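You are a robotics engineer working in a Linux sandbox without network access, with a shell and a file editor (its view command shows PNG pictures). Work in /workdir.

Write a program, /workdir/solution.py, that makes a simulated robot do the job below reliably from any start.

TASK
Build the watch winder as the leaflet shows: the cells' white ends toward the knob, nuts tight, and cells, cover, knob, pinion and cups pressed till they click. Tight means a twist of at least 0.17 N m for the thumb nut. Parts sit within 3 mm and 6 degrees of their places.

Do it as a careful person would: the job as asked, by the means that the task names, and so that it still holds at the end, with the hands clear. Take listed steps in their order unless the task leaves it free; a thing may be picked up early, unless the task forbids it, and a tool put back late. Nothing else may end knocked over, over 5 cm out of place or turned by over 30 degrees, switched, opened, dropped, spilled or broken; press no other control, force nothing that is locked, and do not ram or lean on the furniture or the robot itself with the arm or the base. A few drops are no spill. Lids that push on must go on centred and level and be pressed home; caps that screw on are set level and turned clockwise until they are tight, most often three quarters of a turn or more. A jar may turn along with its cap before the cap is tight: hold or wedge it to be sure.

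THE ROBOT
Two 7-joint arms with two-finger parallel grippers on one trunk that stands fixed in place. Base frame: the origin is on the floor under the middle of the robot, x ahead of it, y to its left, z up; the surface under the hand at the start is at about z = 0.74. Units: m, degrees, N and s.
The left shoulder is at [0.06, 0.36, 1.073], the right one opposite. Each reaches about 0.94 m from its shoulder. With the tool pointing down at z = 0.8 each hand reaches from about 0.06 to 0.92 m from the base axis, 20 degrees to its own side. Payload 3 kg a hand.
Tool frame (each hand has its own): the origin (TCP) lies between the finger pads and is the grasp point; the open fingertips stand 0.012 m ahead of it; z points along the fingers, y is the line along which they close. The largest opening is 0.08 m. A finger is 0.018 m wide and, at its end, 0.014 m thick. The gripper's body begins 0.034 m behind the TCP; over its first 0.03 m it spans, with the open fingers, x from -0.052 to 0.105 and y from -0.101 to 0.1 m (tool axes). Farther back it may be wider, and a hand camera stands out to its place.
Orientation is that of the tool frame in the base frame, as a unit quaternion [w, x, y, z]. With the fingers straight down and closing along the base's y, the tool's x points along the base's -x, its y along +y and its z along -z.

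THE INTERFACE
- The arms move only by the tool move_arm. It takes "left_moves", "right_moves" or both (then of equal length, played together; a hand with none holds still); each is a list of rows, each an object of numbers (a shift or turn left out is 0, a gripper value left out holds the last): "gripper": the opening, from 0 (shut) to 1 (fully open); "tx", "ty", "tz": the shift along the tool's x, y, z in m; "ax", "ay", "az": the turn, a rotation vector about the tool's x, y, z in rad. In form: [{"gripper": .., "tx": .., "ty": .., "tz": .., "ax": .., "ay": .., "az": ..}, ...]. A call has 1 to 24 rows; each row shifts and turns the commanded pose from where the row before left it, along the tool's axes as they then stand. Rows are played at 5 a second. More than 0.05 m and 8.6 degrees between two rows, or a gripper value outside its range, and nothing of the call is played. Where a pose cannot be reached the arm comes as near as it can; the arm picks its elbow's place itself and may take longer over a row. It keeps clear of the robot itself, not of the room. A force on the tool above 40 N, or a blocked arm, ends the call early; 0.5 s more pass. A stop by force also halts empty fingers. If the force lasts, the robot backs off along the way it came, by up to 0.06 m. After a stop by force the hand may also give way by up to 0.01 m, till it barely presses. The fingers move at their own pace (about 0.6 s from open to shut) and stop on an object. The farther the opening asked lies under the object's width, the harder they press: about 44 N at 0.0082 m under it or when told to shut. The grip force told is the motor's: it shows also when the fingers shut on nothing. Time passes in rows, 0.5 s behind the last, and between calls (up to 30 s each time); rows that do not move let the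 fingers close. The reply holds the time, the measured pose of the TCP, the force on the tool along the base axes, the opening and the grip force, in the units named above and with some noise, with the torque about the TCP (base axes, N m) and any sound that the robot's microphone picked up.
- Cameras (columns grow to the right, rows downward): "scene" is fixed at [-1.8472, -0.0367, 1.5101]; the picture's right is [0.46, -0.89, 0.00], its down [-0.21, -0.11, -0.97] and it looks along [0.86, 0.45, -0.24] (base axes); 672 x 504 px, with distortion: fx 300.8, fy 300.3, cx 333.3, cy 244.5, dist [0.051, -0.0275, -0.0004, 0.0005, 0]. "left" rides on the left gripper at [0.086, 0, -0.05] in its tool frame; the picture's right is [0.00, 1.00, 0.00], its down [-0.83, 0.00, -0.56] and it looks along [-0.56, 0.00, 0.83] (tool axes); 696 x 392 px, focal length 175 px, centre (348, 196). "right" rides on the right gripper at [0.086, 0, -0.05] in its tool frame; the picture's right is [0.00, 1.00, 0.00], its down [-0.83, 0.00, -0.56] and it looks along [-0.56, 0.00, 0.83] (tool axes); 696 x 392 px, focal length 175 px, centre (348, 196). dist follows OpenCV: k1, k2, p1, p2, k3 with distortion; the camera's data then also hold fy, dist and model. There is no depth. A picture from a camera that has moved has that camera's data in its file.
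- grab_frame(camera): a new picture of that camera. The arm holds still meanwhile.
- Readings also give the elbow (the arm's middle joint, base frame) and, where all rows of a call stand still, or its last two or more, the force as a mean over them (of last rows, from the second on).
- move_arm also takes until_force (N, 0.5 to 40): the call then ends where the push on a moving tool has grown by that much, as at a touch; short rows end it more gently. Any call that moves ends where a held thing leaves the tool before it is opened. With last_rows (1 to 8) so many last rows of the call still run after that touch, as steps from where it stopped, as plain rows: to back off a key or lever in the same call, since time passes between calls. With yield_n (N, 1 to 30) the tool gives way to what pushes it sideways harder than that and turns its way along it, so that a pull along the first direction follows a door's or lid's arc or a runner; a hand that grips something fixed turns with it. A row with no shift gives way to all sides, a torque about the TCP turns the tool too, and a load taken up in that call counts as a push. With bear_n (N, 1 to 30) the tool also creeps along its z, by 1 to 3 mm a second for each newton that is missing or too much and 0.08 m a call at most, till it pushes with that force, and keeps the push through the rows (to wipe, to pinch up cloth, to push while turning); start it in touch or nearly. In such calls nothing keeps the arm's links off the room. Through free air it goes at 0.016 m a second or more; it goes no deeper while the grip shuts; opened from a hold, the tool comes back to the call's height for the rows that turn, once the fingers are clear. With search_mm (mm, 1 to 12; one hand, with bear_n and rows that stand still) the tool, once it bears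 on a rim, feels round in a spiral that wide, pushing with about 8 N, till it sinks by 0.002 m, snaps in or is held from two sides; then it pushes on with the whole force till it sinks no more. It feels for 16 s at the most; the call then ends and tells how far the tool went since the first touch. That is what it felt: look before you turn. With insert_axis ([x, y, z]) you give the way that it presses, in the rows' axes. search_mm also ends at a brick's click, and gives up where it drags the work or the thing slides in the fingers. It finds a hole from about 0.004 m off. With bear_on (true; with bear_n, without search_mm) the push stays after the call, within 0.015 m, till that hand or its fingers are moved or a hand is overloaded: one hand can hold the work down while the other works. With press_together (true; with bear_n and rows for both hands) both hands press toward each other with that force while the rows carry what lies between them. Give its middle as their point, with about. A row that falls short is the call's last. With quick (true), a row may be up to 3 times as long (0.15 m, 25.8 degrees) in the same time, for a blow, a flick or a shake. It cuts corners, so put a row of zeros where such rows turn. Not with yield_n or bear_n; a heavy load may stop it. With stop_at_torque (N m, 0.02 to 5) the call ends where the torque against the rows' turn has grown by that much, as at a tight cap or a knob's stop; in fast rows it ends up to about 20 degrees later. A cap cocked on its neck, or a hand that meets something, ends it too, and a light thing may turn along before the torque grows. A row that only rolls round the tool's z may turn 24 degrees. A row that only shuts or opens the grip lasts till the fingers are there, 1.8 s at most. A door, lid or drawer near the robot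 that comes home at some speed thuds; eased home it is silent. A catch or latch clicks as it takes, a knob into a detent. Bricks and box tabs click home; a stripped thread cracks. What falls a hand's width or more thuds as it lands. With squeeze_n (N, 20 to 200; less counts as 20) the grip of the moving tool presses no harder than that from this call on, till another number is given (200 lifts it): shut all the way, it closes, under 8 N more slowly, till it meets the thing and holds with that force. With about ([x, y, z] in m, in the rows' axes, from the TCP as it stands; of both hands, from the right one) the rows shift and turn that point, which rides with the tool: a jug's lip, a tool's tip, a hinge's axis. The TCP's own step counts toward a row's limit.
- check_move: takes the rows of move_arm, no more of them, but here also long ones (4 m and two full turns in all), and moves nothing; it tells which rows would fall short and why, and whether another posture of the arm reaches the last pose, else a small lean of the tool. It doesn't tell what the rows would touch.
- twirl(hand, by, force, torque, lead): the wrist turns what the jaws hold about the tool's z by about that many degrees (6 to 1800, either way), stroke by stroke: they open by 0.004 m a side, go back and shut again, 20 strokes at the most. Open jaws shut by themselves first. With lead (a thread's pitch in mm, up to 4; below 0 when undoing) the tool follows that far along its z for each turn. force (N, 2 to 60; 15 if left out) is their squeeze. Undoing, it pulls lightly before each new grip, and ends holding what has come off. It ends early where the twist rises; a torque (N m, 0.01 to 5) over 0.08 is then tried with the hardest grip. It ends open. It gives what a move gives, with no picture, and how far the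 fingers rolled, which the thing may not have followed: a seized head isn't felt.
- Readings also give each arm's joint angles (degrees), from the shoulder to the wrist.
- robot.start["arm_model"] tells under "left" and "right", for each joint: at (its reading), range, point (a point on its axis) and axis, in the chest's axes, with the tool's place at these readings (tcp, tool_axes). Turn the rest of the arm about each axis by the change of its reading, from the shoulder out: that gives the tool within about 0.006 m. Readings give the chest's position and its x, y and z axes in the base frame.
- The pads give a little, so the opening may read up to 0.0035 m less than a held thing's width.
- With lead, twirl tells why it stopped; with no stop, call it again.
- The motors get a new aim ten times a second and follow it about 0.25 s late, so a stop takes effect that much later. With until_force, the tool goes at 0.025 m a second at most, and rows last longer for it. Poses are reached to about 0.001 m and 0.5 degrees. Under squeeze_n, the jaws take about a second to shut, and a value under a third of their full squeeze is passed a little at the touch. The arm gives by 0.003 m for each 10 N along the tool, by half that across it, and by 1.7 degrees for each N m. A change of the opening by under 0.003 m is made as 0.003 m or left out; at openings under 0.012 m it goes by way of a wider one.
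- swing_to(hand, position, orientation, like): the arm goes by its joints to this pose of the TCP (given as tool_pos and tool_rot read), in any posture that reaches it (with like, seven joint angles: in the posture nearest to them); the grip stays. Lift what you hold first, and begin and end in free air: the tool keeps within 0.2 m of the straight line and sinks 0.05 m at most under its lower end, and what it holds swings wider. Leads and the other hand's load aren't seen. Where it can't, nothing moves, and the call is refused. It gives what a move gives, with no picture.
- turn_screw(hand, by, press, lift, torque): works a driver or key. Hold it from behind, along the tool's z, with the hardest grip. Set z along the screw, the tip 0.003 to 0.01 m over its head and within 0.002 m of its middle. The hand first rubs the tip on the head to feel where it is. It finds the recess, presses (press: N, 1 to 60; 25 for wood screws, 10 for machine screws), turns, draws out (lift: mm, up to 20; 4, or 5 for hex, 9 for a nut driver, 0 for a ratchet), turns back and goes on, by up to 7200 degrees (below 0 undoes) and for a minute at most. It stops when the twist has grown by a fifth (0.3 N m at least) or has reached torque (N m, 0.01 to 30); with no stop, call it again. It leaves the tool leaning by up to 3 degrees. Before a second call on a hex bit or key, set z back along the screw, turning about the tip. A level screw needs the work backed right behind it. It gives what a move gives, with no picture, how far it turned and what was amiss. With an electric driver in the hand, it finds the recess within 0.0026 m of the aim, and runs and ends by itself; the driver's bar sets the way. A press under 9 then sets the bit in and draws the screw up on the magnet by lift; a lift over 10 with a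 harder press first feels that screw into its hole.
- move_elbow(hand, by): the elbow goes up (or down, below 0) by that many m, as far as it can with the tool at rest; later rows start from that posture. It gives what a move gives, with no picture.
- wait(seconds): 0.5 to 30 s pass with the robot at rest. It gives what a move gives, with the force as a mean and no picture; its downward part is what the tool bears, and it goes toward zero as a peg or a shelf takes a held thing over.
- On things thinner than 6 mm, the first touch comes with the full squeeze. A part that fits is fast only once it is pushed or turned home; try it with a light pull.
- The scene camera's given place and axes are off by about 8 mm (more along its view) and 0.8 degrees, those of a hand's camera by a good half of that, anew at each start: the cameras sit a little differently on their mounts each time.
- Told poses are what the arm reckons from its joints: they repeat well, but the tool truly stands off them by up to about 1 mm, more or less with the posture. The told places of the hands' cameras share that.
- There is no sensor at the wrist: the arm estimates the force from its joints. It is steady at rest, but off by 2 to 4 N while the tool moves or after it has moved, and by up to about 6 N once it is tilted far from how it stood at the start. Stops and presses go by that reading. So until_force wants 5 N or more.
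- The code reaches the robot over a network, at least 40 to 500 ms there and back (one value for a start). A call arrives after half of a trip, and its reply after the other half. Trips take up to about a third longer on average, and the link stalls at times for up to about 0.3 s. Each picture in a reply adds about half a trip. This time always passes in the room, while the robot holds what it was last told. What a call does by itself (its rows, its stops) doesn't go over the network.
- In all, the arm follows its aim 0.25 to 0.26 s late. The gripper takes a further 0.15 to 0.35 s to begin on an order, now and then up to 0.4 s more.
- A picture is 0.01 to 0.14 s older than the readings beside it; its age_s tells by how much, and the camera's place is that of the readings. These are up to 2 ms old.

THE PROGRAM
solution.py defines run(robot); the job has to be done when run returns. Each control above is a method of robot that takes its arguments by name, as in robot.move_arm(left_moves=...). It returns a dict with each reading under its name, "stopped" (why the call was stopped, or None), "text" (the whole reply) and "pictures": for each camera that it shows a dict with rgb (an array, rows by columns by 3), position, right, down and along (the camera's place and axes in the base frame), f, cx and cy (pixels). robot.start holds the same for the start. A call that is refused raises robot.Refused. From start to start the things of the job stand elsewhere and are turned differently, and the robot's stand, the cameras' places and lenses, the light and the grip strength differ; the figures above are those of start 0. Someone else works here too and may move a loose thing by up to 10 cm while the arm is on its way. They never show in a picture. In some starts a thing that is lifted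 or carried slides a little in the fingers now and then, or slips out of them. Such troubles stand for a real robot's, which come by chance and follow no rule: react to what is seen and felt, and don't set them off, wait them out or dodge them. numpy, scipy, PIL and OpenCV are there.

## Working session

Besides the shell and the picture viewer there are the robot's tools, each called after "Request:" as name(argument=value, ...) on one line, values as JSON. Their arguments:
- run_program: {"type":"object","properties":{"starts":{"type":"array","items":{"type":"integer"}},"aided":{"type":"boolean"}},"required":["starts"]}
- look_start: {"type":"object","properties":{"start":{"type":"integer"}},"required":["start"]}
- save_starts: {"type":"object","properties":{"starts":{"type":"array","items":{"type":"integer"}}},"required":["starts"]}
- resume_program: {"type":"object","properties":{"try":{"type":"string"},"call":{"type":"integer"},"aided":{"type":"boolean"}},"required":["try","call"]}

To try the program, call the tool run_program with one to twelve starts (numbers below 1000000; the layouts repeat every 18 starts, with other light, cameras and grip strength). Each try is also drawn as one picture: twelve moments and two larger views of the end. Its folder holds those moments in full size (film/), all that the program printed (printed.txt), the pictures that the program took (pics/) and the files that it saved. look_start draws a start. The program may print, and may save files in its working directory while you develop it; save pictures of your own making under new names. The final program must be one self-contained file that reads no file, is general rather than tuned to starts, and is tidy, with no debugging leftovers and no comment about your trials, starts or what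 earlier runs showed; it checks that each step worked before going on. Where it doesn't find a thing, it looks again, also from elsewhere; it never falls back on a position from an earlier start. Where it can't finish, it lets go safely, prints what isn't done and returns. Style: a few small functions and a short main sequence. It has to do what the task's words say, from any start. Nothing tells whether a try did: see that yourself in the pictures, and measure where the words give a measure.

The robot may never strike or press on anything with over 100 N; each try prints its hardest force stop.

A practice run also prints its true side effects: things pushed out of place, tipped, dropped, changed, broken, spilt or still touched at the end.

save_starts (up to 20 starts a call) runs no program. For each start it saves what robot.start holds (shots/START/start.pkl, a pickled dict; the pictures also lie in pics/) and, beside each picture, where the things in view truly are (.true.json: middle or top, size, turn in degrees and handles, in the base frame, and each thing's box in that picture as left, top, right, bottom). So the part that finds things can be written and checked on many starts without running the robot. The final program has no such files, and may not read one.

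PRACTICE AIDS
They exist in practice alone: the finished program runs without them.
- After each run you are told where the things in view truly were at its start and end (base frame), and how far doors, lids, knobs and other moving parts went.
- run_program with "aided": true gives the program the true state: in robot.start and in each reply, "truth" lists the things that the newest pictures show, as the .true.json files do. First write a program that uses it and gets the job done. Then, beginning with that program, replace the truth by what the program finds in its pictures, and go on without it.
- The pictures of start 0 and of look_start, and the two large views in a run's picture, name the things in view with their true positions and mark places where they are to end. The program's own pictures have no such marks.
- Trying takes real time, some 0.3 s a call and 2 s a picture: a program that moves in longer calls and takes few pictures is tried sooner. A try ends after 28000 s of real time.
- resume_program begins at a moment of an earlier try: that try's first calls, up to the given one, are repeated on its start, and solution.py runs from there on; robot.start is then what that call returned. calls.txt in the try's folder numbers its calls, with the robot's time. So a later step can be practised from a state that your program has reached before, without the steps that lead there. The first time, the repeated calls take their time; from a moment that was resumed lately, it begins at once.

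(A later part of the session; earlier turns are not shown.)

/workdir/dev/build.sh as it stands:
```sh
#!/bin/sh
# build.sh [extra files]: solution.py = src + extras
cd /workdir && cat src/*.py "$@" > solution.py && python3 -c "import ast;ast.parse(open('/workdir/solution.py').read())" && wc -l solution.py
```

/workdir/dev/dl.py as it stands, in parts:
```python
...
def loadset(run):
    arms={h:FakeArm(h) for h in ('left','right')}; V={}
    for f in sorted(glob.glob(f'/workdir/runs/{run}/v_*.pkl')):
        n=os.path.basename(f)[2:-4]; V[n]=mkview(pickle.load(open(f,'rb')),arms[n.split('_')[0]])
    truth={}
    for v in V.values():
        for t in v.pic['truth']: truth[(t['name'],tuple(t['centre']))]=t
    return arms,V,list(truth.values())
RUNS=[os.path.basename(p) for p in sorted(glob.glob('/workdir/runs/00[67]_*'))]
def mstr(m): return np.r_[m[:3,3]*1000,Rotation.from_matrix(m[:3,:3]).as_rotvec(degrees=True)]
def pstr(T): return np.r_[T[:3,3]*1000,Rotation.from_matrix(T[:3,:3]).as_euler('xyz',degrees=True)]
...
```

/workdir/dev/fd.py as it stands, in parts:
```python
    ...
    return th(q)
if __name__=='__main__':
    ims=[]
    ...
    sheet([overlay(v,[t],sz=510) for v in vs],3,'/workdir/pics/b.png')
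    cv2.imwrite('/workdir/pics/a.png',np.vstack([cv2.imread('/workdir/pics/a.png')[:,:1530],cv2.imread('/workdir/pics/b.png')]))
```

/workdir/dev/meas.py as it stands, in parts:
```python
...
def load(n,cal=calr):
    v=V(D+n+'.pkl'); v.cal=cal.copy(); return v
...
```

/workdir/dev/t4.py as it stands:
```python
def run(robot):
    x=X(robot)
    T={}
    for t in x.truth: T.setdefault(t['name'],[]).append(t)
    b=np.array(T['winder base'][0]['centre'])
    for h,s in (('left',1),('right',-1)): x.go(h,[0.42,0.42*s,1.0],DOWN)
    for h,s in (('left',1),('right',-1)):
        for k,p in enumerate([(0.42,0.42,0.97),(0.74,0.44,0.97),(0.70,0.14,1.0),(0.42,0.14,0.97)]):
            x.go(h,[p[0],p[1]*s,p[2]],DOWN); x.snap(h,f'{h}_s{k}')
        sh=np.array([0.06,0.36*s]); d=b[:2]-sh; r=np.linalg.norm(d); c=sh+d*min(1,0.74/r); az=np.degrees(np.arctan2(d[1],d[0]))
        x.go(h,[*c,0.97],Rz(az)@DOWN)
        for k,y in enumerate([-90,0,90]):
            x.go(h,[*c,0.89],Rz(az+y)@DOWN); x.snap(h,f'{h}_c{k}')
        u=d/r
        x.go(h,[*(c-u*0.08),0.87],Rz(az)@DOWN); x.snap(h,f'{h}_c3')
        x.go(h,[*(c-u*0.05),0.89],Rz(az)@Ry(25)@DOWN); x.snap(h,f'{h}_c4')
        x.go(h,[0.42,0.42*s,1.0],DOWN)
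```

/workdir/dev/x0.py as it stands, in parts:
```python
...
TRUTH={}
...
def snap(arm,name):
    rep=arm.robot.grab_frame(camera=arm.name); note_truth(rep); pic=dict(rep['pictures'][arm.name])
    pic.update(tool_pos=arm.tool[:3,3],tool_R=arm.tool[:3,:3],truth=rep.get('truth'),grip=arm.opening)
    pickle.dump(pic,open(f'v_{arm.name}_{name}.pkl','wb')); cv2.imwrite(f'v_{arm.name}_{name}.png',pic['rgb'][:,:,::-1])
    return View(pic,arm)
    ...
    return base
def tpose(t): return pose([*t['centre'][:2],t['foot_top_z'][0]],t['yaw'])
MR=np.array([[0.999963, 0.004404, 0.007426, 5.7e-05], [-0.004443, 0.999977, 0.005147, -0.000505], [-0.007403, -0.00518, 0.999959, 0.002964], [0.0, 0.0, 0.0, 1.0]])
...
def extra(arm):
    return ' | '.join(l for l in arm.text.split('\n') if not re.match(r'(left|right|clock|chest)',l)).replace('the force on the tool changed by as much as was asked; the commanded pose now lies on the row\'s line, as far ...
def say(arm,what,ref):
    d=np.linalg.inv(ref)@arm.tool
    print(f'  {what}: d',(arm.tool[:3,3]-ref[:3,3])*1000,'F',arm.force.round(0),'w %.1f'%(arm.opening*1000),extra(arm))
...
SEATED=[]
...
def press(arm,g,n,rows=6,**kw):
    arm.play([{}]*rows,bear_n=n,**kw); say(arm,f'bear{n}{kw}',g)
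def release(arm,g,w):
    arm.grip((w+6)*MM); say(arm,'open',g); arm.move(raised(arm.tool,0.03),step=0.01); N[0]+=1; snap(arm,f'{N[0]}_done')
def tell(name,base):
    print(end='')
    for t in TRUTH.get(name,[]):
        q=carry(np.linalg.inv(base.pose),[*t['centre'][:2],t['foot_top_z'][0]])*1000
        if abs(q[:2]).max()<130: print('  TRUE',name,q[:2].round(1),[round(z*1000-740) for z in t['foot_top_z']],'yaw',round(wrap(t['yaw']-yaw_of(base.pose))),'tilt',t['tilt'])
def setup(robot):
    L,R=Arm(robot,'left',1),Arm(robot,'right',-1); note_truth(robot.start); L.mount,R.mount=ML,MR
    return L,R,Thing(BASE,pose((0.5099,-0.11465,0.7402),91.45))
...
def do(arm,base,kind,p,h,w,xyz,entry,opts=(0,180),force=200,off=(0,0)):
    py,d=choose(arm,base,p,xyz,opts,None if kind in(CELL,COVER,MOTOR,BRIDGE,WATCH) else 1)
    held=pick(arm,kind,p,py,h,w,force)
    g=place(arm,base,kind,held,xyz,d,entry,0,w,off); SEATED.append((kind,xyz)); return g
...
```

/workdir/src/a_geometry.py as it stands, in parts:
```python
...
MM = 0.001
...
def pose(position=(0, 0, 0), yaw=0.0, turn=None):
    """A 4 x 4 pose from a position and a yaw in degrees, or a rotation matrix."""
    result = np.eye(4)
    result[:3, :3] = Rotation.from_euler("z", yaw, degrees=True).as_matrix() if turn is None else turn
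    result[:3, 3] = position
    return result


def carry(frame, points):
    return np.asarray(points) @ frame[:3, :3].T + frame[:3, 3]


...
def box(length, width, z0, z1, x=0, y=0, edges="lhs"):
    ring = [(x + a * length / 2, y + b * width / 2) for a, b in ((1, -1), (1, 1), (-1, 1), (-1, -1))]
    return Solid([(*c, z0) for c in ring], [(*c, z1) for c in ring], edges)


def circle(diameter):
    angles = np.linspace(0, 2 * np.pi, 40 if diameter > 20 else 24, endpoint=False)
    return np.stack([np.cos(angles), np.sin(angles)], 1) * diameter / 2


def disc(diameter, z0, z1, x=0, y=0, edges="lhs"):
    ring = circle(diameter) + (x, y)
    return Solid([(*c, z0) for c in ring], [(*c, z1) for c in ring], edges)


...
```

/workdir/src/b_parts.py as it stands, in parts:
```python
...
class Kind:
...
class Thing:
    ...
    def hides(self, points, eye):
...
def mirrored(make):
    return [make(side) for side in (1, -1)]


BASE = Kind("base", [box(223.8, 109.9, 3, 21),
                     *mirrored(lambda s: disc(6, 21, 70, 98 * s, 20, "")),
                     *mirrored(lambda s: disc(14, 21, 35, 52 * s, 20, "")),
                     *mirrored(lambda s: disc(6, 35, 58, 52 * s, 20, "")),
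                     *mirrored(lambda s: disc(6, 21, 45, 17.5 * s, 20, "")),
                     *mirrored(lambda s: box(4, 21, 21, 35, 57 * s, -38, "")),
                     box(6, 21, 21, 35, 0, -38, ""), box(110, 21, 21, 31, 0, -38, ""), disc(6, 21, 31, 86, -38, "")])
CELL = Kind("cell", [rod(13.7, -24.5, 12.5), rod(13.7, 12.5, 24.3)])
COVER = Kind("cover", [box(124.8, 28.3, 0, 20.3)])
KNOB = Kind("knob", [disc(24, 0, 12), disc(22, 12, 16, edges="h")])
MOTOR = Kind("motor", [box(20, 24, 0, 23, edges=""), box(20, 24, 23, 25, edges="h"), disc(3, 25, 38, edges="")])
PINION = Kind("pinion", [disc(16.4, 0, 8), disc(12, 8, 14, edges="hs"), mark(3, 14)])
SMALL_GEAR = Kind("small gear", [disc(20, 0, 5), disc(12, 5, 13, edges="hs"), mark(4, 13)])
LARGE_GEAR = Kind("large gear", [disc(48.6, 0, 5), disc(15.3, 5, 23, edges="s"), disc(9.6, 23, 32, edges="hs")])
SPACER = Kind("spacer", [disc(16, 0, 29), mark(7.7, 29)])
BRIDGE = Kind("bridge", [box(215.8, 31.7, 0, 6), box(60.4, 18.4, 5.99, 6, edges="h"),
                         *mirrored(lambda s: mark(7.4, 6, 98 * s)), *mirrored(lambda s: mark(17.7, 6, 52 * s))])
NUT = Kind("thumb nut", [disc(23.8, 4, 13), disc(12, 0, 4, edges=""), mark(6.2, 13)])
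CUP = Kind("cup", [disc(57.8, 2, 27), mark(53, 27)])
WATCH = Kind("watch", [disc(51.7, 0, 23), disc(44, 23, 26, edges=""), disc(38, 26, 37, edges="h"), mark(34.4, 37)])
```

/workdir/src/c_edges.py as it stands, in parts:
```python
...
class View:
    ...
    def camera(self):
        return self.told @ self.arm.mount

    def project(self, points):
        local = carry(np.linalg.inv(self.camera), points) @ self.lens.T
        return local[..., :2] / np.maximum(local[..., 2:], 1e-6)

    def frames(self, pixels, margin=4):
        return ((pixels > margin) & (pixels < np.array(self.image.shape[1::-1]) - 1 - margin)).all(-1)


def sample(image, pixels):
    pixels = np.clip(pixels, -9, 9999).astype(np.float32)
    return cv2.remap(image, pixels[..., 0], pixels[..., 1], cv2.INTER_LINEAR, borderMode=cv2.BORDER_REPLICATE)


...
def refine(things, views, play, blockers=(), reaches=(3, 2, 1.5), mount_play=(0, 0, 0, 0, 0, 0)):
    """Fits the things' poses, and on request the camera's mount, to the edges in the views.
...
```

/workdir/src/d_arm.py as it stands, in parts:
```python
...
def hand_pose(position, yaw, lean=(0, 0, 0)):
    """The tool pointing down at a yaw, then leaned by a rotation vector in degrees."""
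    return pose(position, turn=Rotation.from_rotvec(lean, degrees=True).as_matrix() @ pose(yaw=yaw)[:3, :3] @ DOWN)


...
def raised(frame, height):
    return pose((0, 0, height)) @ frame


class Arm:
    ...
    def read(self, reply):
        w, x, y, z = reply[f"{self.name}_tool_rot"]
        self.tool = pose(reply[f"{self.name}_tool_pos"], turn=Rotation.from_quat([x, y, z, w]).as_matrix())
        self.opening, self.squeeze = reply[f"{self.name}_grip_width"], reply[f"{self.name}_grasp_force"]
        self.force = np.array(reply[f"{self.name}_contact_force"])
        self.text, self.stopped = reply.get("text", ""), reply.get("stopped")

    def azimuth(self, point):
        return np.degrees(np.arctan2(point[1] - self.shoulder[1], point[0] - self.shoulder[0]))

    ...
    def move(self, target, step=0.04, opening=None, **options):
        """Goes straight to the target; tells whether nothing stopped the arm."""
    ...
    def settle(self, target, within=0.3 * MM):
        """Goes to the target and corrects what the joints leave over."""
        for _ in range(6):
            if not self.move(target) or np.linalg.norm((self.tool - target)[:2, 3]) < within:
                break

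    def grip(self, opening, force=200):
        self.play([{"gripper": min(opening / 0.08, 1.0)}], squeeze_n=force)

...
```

```bash
cd /workdir; cut -c1-200 runs/020_start16/printed.txt | head -24
```

```text
stroke got -0.3 [ 0.4 -0.4 -0.5] [-1.  2.  0.] 0.21 w 23.1 22.1  757.6 29
stroke got 0.2 [ 0.1 -0.2 -1.7] [ 0.  1. -1.] 0.12 w 23.1 21.6  765.3 51
stroke got 0.3 [-0.3  0.3 -2.2] [-2.  2.  1.] 0.21 w 23.1 22.1  772.6 73
stroke got -0.4 [ 0.1 -0.4 -3.4] [-2.  1. -1.] 0.14 w 23.1 21.9  780.9 100
stroke got 0.0 [ 0.  -0.2 -4.6] [-2.  0. -3.] 0.27 w 23.1 22.7  788.4 124
stroke got -0.2 [-0.1 -0.1 -6.1] [-1.  3. -1.] 0.0 w 23.4 22.1  796.0 149
stroke got 0.1 [ 0.4 -0.4 -6.6] [-2.  2. -0.] -0.11 w 23.4 22.5  803.8 174
[([0.487, -0.018, 0.805], 148.0), ([0.494, -0.214, 0.803], 179.0), ([0.51, -0.116, 0.775], 92.0)]
stroke got -0.1 [ 0.3 -0.2 -8.2] [-2.  1. -1.] 0.33 w 23.1 22.0  811.3 207
[([0.487, -0.018, 0.804], -89.0), ([0.494, -0.214, 0.803], 179.0), ([0.51, -0.116, 0.775], 92.0)]
stroke got 0.4 [ 0.3 -0.2 -8.2] [-3.  1.  1.] 0.18 w 22.9 21.0  819.1 257
[([0.487, -0.018, 0.803], 38.0), ([0.494, -0.214, 0.803], 180.0), ([0.51, -0.116, 0.775], 92.0)]
back got -239.2 [ 0.4  0.3 -8. ] [2. 1. 0.] 0.29 w 22.9 33.5  824.2 306
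hard got 11.7 [ 0.4  0.2 -8. ] [ 2.  5. -0.] 0.21 w 22.9 33.5  825.8 319
hard got 11.8 [ 0.4  0.1 -8.1] [2. 2. 2.] 0.32 w 22.9 33.3  827.4 331
hard got 12.0 [ 0.1  0.1 -8.2] [-1.  0.  3.] 0.21 w 22.9 33.3  829.0 346
hard got 12.0 [ 0.1  0.1 -8.2] [-1.  0.  1.] 0.11 w 22.9 32.8  830.6 365
hard got 12.0 [ 0.   0.  -8.3] [-2.  1. -0.] 0.27 w 23.1 32.5  832.1 391
hard got 12.1 [-0.2 -0.2 -8.3] [-1.  0.  2.] 0.2 w 23.1 32.5  833.7 416
[([0.486, -0.018, 0.803], -18.0), ([0.51, -0.115, 0.775], 92.0)]
cup fit 0.88 [-0.03  0.32 -0.59  0.   -0.    0.  ]
  grip: d [-0.27 -0.12 -0.3 ] F [ 0. -0. -1.] w 57.2 
  base 1.0 [-0.11  0.94 -0.01  0.    0.    0.14] inhand 0.65 [-0.3  -0.26 -0.29  0.08 -0.17  0.05]
  above: d [-0.13  0.18 12.81] F [-2.  2. -2.] w 57.2 
```

```bash
cd /workdir
cat > dev/x2.py <<'EOF'
import time
def run(robot):
    L,R,base=setup(robot); c=R.tool[:3,3].copy(); mid=R.azimuth(c)+45; t0=time.time(); base.pose=pose((0.5103,-0.1156,0.7402),91.9)
    SEATED.extend([(COVER,(0,-38,22)),(KNOB,(86,-38,22)),(LARGE_GEAR,(52,20,36)),(LARGE_GEAR,(-52,20,36)),(SPACER,(98,20,22)),(SPACER,(-98,20,22)),(BRIDGE,(0,20,51)),(NUT,(-98,20,57)),(NUT,(98,20,57))])
    def call(what,rows,**kw):
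        rep=robot.move_arm(right_moves=rows,**kw); R.read(rep)
        print(f'{what}',((R.tool[:3,3]-c)*1000).round(1),R.force.round(0),rep['right_ft_torque'][2],'w %.1f'%(R.opening*1000),R.squeeze,extra(R)[:60],rep['clock'],round(time.time()-t0),end=' ')
    def truth(): snap(R,'a'); print([(t['centre'][2],t['yaw']) for t in TRUTH['thumb nut'][:1]+TRUTH['winder base']])
    a=float(np.radians(23.9))
    R.grip(0.030); R.settle(hand_pose((*c[:2],R.tool[2,3]),mid-130))
    for k in range(8):
        call('stroke',[dict(az=-a)]*11+[dict(gripper=0)]+[dict(az=a,tz=23.9/360*MM)]*11+[dict(gripper=0.375)],squeeze_n=200); print()
        R.move(hand_pose((*c[:2],c[2]-(k+1)*0.7*MM),mid-130))
    truth()
    call('back',[dict(az=-a)]*11+[dict(gripper=0)]+[{}]*3,squeeze_n=200); print()
    for k in range(6): call('hard',[dict(az=a/2)]*(3 if k<4 else 5)+[{}]*3); truth()
    R.read(robot.twirl(hand='right',by=120,force=60,torque=0.25,lead=1.0)); say(R,'twirl',pose(c)); truth()
    R.grip(0.034)
    R.move(raised(R.tool,0.03),step=0.01); R.move(raised(R.tool,0.05))
    g=do(R,base,CUP,pose((0.44,-0.439,0.74)),24,58,(52,20,59),10); press(R,g,28,10); release(R,g,58); tell('watch cup',base)
    g=do(R,base,WATCH,pose((0.636,-0.096,0.74),-66),39,44,(52,20,69),18); press(R,g,6,6); release(R,g,44); tell('silver watch',base)
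EOF
dev/build.sh dev/x0.py dev/x2.py
```

```text
480 solution.py
```

Request:
resume_program(try="017_start16", call=459, aided=true)

```text
start 16: the program ran to its end; ended at 920 s after 87 calls; force stops 0; side effects: none; picture: runs/021_start16/film.png
truly, at the start (base frame, m): winder base middle [0.51, -0.115, 0.775], turned 92.0 degrees; motor middle [0.608, 0.137, 0.759], turned -22.0 degrees; large gear middle [0.631, 0.353, 0.756], turned -141.0 degrees; spacer middle [0.493, 0.48, 0.754], turned 82.0 degrees; large gear middle [0.625, 0.239, 0.756], turned 171.0 degrees; brass bridge middle [0.374, -0.053, 0.757], turned -74.0 degrees; gold watch middle [0.586, -0.299, 0.758], turned 24.0 degrees; silver watch middle [0.636, -0.096, 0.758], turned -66.0 degrees; cell middle [0.474, 0.386, 0.747], turned -32.0 degrees; cell middle [0.462, 0.166, 0.747], turned 34.0 degrees; cell cover middle [0.506, 0.286, 0.75], turned -97.0 degrees; watch cup middle [0.44, -0.439, 0.754], turned 83.0 degrees; thumb nut middle [0.53, -0.418, 0.747], turned 136.0 degrees; speed knob middle [0.686, -0.361, 0.748], turned -25.0 degrees; leaflet middle [0.805, -0.032, 0.873], turned -93.0 degrees; bridge rest middle [0.374, -0.053, 0.747], turned -74.0 degrees
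truly, at the end (base frame, m): winder base middle [0.511, -0.116, 0.775], turned 92.0 degrees; motor middle [0.491, -0.116, 0.767], turned 92.0 degrees; small gear middle [0.49, -0.098, 0.783], turned -90.0 degrees; large gear middle [0.489, -0.064, 0.792], turned 176.0 degrees; spacer middle [0.487, -0.018, 0.776], turned 22.0 degrees; small gear middle [0.491, -0.134, 0.783], turned 27.0 degrees; large gear middle [0.493, -0.168, 0.792], turned 137.0 degrees; brass bridge middle [0.491, -0.116, 0.794], turned 92.0 degrees; silver watch middle [0.489, -0.065, 0.83], turned 92.0 degrees; cell cover middle [0.549, -0.114, 0.773], turned 92.0 degrees; red pinion middle [0.491, -0.116, 0.782], turned 14.0 degrees; thumb nut middle [0.487, -0.018, 0.803], turned 1.0 degrees; watch cup middle [0.489, -0.064, 0.813], turned 142.0 degrees; speed knob middle [0.546, -0.028, 0.77], turned 17.0 degrees; bridge rest middle [0.374, -0.053, 0.747], turned -74.0 degrees; cell rest middle [0.39, 0.195, 0.746], turned -90.0 degrees
stroke [ 0.4 -0.2 -1.1] [-0.  1. -1.] 0.12 w 29.6 0.0  759.8 41 
stroke [-0.5  0.  -1.8] [-1.  2. -1.] 0.23 w 29.6 0.1  766.7 63 
stroke [ 0.  -0.1 -2.2] [ 0.  0. -2.] 0.14 w 29.9 0.0  774.4 86 
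stroke [ 0.3  0.8 -3.7] [-0.  1. -2.] 0.17 w 29.9 0.0  781.8 108 
stroke [-0.1 -0.1 -3.9] [-1. -1. -2.] 0.21 w 29.6 0.1  789.8 135 
stroke [ 0.  -1.  -4.4] [-1.  1. -2.] -0.03 w 29.6 0.1  797.5 162 
stroke [-0.8  0.5 -6.1] [-0.  1. -1.] 0.32 w 30.2 0.1  805.1 189 
stroke [ 0.6 -0.3 -4.9] [-1. -1.  0.] 0.21 w 29.9 0.1  812.6 213 
[(0.804, 80.0), (0.775, 92.0)]
back [ 0.7 -0.3 -5.6] [ 2. -2. -1.] 0.15 w 22.6 33.2  817.9 229 
hard [ 0.7 -0.3 -5.7] [ 1. -0. -1.] 0.11 w 22.6 33.2  819.7 241 [(0.803, 44.0), (0.775, 92.0)]
hard [ 0.2 -0.1 -5.8] [-1. -1.  0.] 0.23 w 22.6 32.6  821.5 255 [(0.803, 11.0), (0.775, 92.0)]
hard [ 0.6  0.  -6. ] [-1.  2. -1.] 0.0 w 22.6 32.8  823.5 268 [(0.803, 2.0), (0.775, 92.0)]
hard [ 0.7 -0.3 -6.3] [ 1. -0. -0.] 0.5 w 22.6 33.0  825.4 283 [(0.803, 2.0), (0.775, 92.0)]
hard [ 0.2 -0.4 -6.3] [-0.  0. -0.] 0.12 w 22.6 33.1  827.6 299 [(0.803, 1.0), (0.775, 92.0)]
hard [ 0.1  0.2 -6.5] [ 0.  2. -1.] 0.32 w 22.6 33.2  829.9 315 [(0.803, 1.0), (0.775, 92.0)]
  twirl: d [ 0.3 -0.3 -6.8] F [-1. -0. -2.] w 35.6 fingers rolled: 53.0 | strokes: 3 | stopped: the twist at the wrist rose to the torque asked for
[(0.803, 1.0), (0.775, 92.0)]
cup fit 0.88 [-0.24  0.06 -0.73  0.   -0.    0.  ]
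  grip: d [0.24 0.04 0.5 ] F [-2.  2. -2.] w 57.2 
  base 1.0 [-0.05  0.02 -0.    0.    0.   -0.04] inhand 0.64 [ 0.08  0.11 -0.21 -0.01 -0.13  0.07]
  above: d [ 0.2   0.12 14.2 ] F [-2.  1. -0.] w 57.2 
  touch: d [0.5  0.62 1.1 ] F [-2.  1. -0.] w 57.2 stopped in row 9 (right hand): TOUCH
  bear28{}: d [ 0.5   0.42 -0.5 ] F [-10.  -5.  28.] w 57.2 heard: snap
  open: d [ 1.1   0.02 -0.8 ] F [-2.  0. -1.] w 64.2 
  TRUE watch cup [52.3 19.6] [59, 86] yaw 50 tilt 0
watch fit 0.59 [ 0.34 -0.01 -0.5   0.   -0.   -0.  ]
  grip: d [0.17 0.11 0.1 ] F [-0.  1. -2.] w 47.6 
  base 0.95 [-0.13 -0.13 -0.02  0.    0.   -0.04] inhand 0.6 [-0.09 -0.13 -0.02 -0.02  0.19 -0.03]
  above: d [ 0.03  0.04 21.02] F [-2.  1. -2.] w 47.6 
  touch: d [0.73 0.64 1.92] F [-1.  1. -2.] w 47.6 stopped in row 13 (right hand): TOUCH
  bear6{}: d [0.63 0.54 1.82] F [-2.  1.  4.] w 47.6 
  open: d [0.43 0.44 1.92] F [-1.  0. -2.] w 49.7 
  TRUE silver watch [51.4 19.8] [71, 108] yaw 0 tilt 0
```

```bash
cd /workdir; cut -c1-200 runs/021_start16/printed.txt | head -14
```

```text
stroke [ 0.4 -0.2 -1.1] [-0.  1. -1.] 0.12 w 29.6 0.0  759.8 41 
stroke [-0.5  0.  -1.8] [-1.  2. -1.] 0.23 w 29.6 0.1  766.7 63 
stroke [ 0.  -0.1 -2.2] [ 0.  0. -2.] 0.14 w 29.9 0.0  774.4 86 
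stroke [ 0.3  0.8 -3.7] [-0.  1. -2.] 0.17 w 29.9 0.0  781.8 108 
stroke [-0.1 -0.1 -3.9] [-1. -1. -2.] 0.21 w 29.6 0.1  789.8 135 
stroke [ 0.  -1.  -4.4] [-1.  1. -2.] -0.03 w 29.6 0.1  797.5 162 
stroke [-0.8  0.5 -6.1] [-0.  1. -1.] 0.32 w 30.2 0.1  805.1 189 
stroke [ 0.6 -0.3 -4.9] [-1. -1.  0.] 0.21 w 29.9 0.1  812.6 213 
[(0.804, 80.0), (0.775, 92.0)]
back [ 0.7 -0.3 -5.6] [ 2. -2. -1.] 0.15 w 22.6 33.2  817.9 229 
hard [ 0.7 -0.3 -5.7] [ 1. -0. -1.] 0.11 w 22.6 33.2  819.7 241 [(0.803, 44.0), (0.775, 92.0)]
hard [ 0.2 -0.1 -5.8] [-1. -1.  0.] 0.23 w 22.6 32.6  821.5 255 [(0.803, 11.0), (0.775, 92.0)]
hard [ 0.6  0.  -6. ] [-1.  2. -1.] 0.0 w 22.6 32.8  823.5 268 [(0.803, 2.0), (0.775, 92.0)]
hard [ 0.7 -0.3 -6.3] [ 1. -0. -0.] 0.5 w 22.6 33.0  825.4 283 [(0.803, 2.0), (0.775, 92.0)]
```

```bash
cd /workdir
python3 - <<'EOF'
s=open('/workdir/src/b_parts.py').read()
a=s.index('BASE = Kind'); b=s.index('CELL = Kind')
s=s[:a]+'''BASE = Kind("base", [box(224, 110, 4, 22),
                     *mirrored(lambda s: disc(6, 22, 70, 98 * s, 20, "")),
                     *mirrored(lambda s: disc(14, 22, 36, 52 * s, 20, "")),
                     *mirrored(lambda s: disc(6, 36, 58, 52 * s, 20, "")),
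                     *mirrored(lambda s: disc(6, 22, 45, 17.5 * s, 20, "")),
                     *mirrored(lambda s: box(4, 21, 22, 36, 57 * s, -38, "")),
                     box(6, 21, 22, 36, 0, -38, ""), box(110, 21, 22, 24, 0, -38, ""), disc(6, 22, 32, 86, -38, "")])
'''+s[b:]
open('/workdir/src/b_parts.py','w').write(s)
EOF
cd dev && cat > cal2.py <<'EOF'
from dl import *
KN={'winder base':BASE,'brass bridge':BRIDGE,'cell cover':COVER,'watch cup':CUP,'large gear':LARGE_GEAR,'cell':CELL,'motor':MOTOR,'thumb nut':NUT,'red pinion':PINION,'small gear':SMALL_GEAR,'spacer':SPACER,'speed knob':KNOB,'gold watch':WATCH,'silver watch':WATCH}
def tthings(truth,names): return [Thing(KN[t['name']],pose([*t['centre'][:2],t['foot_top_z'][0]],t['yaw'])) for t in truth if t['name'] in names]
if __name__=='__main__':
  M={}
  for run in RUNS:
    arms,V,truth=loadset(run)
    for h in arms:
        t0=time.time(); T=tthings(truth,['winder base','brass bridge','cell cover','watch cup']); P0=[t.pose.copy() for t in T]
        vs=[V[f'{h}_c{k}'] for k in range(5)]
        a=refine(T,vs,(3,3,0.01,0.01,0.01,3),T,reaches=(10,6,3,2,1.5),mount_play=(5,5,5,1,1,1))
        b=T[[t.kind for t in T].index(BASE)]; ind=[]
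        for v in vs:
            c=Thing(BASE,b.pose.copy()); refine([c],[v],(2,2,2,0.1,0.1,1)); ind.append(pstr(np.linalg.inv(b.pose)@c.pose)[[0,1,2,5]])
        print(run[4:],h[0],round(a,2),mstr(arms[h].mount),(b.pose[:2,3]*1000).round(1),'mean dz',np.mean(ind,0)[2].round(2),'spread',np.std(ind,0),round(time.time()-t0,1))
        M[run,h]=arms[h].mount
  pickle.dump(M,open('mounts.pkl','wb'))
EOF
python3 cal2.py
```

```text
start0 l 0.86 [-1.   -3.89 -6.53 -0.12  0.01 -0.27] [734.  -91.8] mean dz -0.3 spread [0.36 0.18 0.11 0.02] 0.5
start0 r 0.8 [-1.14 -2.07 -5.46 -0.04  0.38 -0.38] [733.9 -91.7] mean dz -0.12 spread [0.11 0.13 0.21 0.07] 0.4
start1 l 0.87 [-1.69 -4.43  5.68  0.39  0.04  0.12] [656.8 -23.9] mean dz -0.39 spread [0.17 0.34 0.12 0.05] 0.6
start1 r 0.91 [ 3.73  2.26  1.99 -0.01  0.09 -0.09] [656.  -24.5] mean dz -0.39 spread [0.14 0.23 0.3  0.07] 0.4
start2 l 0.78 [-1.05 -0.42  6.67 -0.34 -0.19  0.09] [612.2 -42.6] mean dz -0.22 spread [0.23 0.32 0.36 0.06] 0.5
start2 r 0.91 [-2.72  2.51  6.28  0.19  0.1   0.36] [612.4 -42.3] mean dz -0.45 spread [0.15 0.32 0.13 0.04] 0.4
start3 l 0.86 [-2.17 -0.4   4.81 -0.38 -0.3   0.04] [ 578.  -262.4] mean dz -0.37 spread [0.22 0.19 0.3  0.05] 0.4
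start3 r 0.9 [ 0.71 -0.41  1.89  0.29 -0.22  0.35] [ 578.3 -262.4] mean dz -0.2 spread [0.09 0.17 0.28 0.04] 0.4
start4 l 0.88 [-0.67 -3.13 -2.69  0.05 -0.46 -0.28] [ 724.8 -105.6] mean dz -0.39 spread [0.43 0.04 0.43 0.05] 0.4
start4 r 0.9 [-0.83  3.01 -3.78 -0.02 -0.07 -0.27] [ 723.8 -105.2] mean dz -0.63 spread [0.2  0.2  0.15 0.03] 0.4
start5 l 0.88 [-4.31  2.88 -2.7   0.   -0.22  0.39] [646.9 -78. ] mean dz -0.36 spread [0.17 0.34 0.31 0.11] 0.6
start5 r 0.83 [ 3.75  1.78 -7.61 -0.08  0.07  0.28] [647.4 -77.3] mean dz -0.37 spread [0.12 0.32 0.16 0.14] 0.6
start10 l 0.83 [  1.05  -2.24 -10.21  -0.08   0.06   0.3 ] [ 524.7 -130.1] mean dz -0.38 spread [0.23 0.06 0.16 0.15] 0.3
start10 r 0.82 [-0.21 -1.88  3.39 -0.16 -0.02 -0.55] [ 525.1 -129.8] mean dz -0.3 spread [0.14 0.1  0.17 0.05] 0.3
start11 l 0.82 [-1.53  0.64 -3.9  -0.35 -0.54  0.03] [631.7 -60.8] mean dz -0.43 spread [0.25 0.2  0.22 0.07] 0.5
start11 r 0.75 [  0.39   3.07 -10.88  -0.27  -0.25  -0.11] [632.1 -61.7] mean dz -0.26 spread [0.1  0.45 0.14 0.04] 0.5
start13 l 0.85 [ 0.4   1.28 -0.27  0.39  0.11  0.36] [762.1  20.2] mean dz -0.2 spread [0.27 0.04 0.28 0.04] 0.5
start13 r 0.88 [-1.23  3.87  2.92 -0.26 -0.06  0.58] [761.9  20.2] mean dz -0.28 spread [0.1  0.11 0.11 0.1 ] 0.4
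start14 l 0.54 [-4.86 -5.18 -6.56  0.24 -0.37  0.2 ] [711.3   5.6] mean dz -0.08 spread [0.27 0.53 0.27 0.04] 0.5
start14 r 0.72 [ -0.02  -2.35 -12.08   0.32  -0.2    0.2 ] [709.8   5.1] mean dz -0.26 spread [0.15 0.13 0.18 0.08] 0.5
start17 l 0.79 [-3.69 -2.07  7.85  0.22  0.03 -0.3 ] [ 787.7 -193.5] mean dz -0.33 spread [0.18 0.44 0.21 0.17] 0.5
start17 r 0.89 [ -0.21   0.53 -11.45  -0.1    0.02  -0.18] [ 786.9 -192.3] mean dz -0.67 spread [0.21 0.23 0.18 0.08] 0.4
start7 l 0.88 [ 1.03  3.43  8.16  0.4  -0.09  0.21] [783.4  19.8] mean dz -0.49 spread [0.22 0.16 0.27 0.03] 0.3
start7 r 0.84 [-1.11  2.9  -1.95  0.12 -0.29 -0.49] [783.5  20.2] mean dz -0.37 spread [0.16 0.17 0.12 0.07] 0.3
```

```bash
cd /workdir && sed -i 's/box(224, 110, 4, 22)/box(223.9, 110, 3.7, 21.7)/' src/b_parts.py && cd dev && cat > col.py <<'EOF'
from cal2 import *
M=pickle.load(open('mounts.pkl','rb'))
def ring(r,z,n=12): a=np.arange(n)*2*np.pi/n; return np.c_[r*np.cos(a),r*np.sin(a),np.full(n,z)]
SP={'base':('winder base',[(x,y,22) for x in(-80,-30,30,75) for y in(-10,45)]),'bridge':('brass bridge',[(x,y,6) for x in(-80,-38,38,80) for y in(-8,8)]),
'cover':('cell cover',[(x,y,21) for x in(-50,-20,20,50) for y in(-7,7)]),'cup':('watch cup',ring(15,12)),'lgear':('large gear',ring(17,5)),'green':('cell',[(x,0,12) for x in(-15,-5,5)]),'cellw':('cell',[(18,0,12)]),
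'motor':('motor',ring(6.5,25)),'nut':('thumb nut',ring(7.5,13)),'pinion':('red pinion',ring(4,13)),'sgear':('small gear',ring(4.3,12)),'spacer':('spacer',ring(6,29)),'hole':('spacer',[(0,0,29)]),'knob':('speed knob',ring(6,16)),
'gdial':('gold watch',ring(9,37)),'sdial':('silver watch',ring(9,37)),'cushion':('gold watch',[(24,0,22),(-24,0,22)]),'rest':('cell rest',[(x,0,8) for x in(-50,-20,20,50)])}
def tablecol(v):
    g=np.array([(x,y,0.74) for x in np.arange(0.45,0.75,0.02) for y in np.arange(-0.55,0.5,0.02)]); px=v.project(g); ok=v.frames(px)&(px[:,1]<250)
    return np.median(sample(v.image,px[ok][None])[0],0)
D={k:[] for k in [*SP,'table']}
for run in RUNS:
    arms,V,truth=loadset(run)
    for h in arms: arms[h].mount=M[run,h]
    for n,v in V.items():
        tc=tablecol(v); eye=v.camera[:3,3]
        g=np.array([(x,y,0.74) for x in np.arange(0.5,0.68,0.03) for y in np.arange(-0.55,0.5,0.05)]); px=v.project(g); ok=v.frames(px,20)&(px[:,1]<240)&(np.linalg.norm(g[:,:2]-eye[:2],axis=1)<0.25)
        ok&=np.array([min(np.linalg.norm(p[:2]-t['centre'][:2])-t['size'][0]/2 for t in truth)>0.04 for p in g])
        if ok.any(): D['table']+=[np.r_[c,tc] for c in sample(v.image,px[ok][None])[0]]
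        for k,(name,pts) in SP.items():
            for t in v.pic['truth']:
                if t['name']!=name: continue
                p=carry(pose([*t['centre'][:2],t['foot_top_z'][0]],t['yaw']),np.array(pts)*MM); px=v.project(p)
                if v.frames(px,10).all() and not v.hand.hides(p,eye).any() and np.linalg.norm(p[0,:2]-eye[:2])<0.9*(eye[2]-0.74):
                    D[k].append(np.r_[np.median(sample(v.image,px[None])[0],0),tc])
pickle.dump(D,open('col.pkl','wb'))
import colorsys
im=np.full((900,1500,3),255,np.uint8); names=list(D)
for i,k in enumerate(names):
    a=np.array(D[k])
    if not len(a): continue
    l=np.log(a[:,:3]+8)-np.log(a[:,3:]+8); u,w,L=l[:,0]-l[:,1],l[:,1]-l[:,2],l.mean(1)
    print(f'{k:8s}',len(a),'r-g',np.percentile(u,[3,50,97]),'g-b',np.percentile(w,[3,50,97]),'L',np.percentile(L,[3,50,97]))
    col=tuple(int(255*c) for c in colorsys.hsv_to_rgb(i*0.381%1,1,0.5+0.45*(i%2)))
    for j,(X,Y) in enumerate([(300+u*330,750-w*450),(1000+(u+w)*200,300-L*300)]):
        for x,y in zip(X[:300],Y[:300]): cv2.circle(im,(int(x),int(y)),2,col,-1)
        cv2.putText(im,k,(int(np.median(X)),int(np.median(Y))),0,0.6,(0,0,0),1,cv2.LINE_AA)
cv2.imwrite('/workdir/pics/a.png',im)
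print(np.percentile(np.array(D['table'])[:,3:],[3,50,97],axis=0))
EOF
python3 col.py
```

```text
base     114 r-g [0.08 0.15 0.21] g-b [-0.04  0.1   0.13] L [-1.17 -0.92 -0.47]
bridge   65 r-g [0.19 0.34 0.4 ] g-b [0.56 0.81 0.88] L [-0.56 -0.16  0.32]
cover    17 r-g [0.35 0.48 0.53] g-b [0.22 0.34 0.4 ] L [-0.66 -0.53 -0.22]
cup      19 r-g [0.41 0.68 1.07] g-b [-0.08  0.04  0.1 ] L [-1.1  -0.86 -0.43]
lgear    43 r-g [0.18 0.39 0.49] g-b [0.56 0.86 1.03] L [-0.59 -0.19  0.45]
green    67 r-g [-0.53 -0.38 -0.22] g-b [0.33 0.4  0.46] L [-0.54 -0.36 -0.13]
cellw    72 r-g [0.12 0.17 0.2 ] g-b [0.15 0.19 0.21] L [0.28 0.43 0.59]
motor    27 r-g [0.86 1.01 1.11] g-b [0.23 0.31 0.38] L [-0.49 -0.35 -0.14]
nut      38 r-g [0.11 0.35 0.43] g-b [0.45 0.81 0.86] L [-0.64 -0.23  0.54]
pinion   37 r-g [0.77 0.91 1.06] g-b [0.13 0.23 0.3 ] L [-0.46 -0.24 -0.18]
sgear    71 r-g [0.11 0.17 0.19] g-b [0.14 0.18 0.2 ] L [0.15 0.41 0.58]
spacer   44 r-g [0.11 0.13 0.15] g-b [0.06 0.1  0.12] L [-0.03  0.32  0.67]
hole     48 r-g [0.01 0.17 0.42] g-b [-0.04  0.13  0.27] L [-2.52 -1.63 -0.48]
knob     1 r-g [0.15 0.15 0.15] g-b [0.11 0.11 0.11] L [0.31 0.31 0.31]
gdial    21 r-g [0.05 0.15 0.18] g-b [0.06 0.17 0.2 ] L [0.27 0.44 0.66]
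sdial    22 r-g [-0.26 -0.09  0.09] g-b [-0.52 -0.41 -0.08] L [-1.03 -0.74 -0.03]
cushion  19 r-g [0.11 0.17 0.21] g-b [0.1  0.21 0.29] L [-0.09  0.18  0.45]
table    1705 r-g [-0.08 -0.01  0.36] g-b [-0.08 -0.01  0.44] L [-0.47  0.04  0.22]
[[ 90.86 101.12 106.99]
 [117.14 133.05 141.09]
 [147.86 161.44 188.78]]
```

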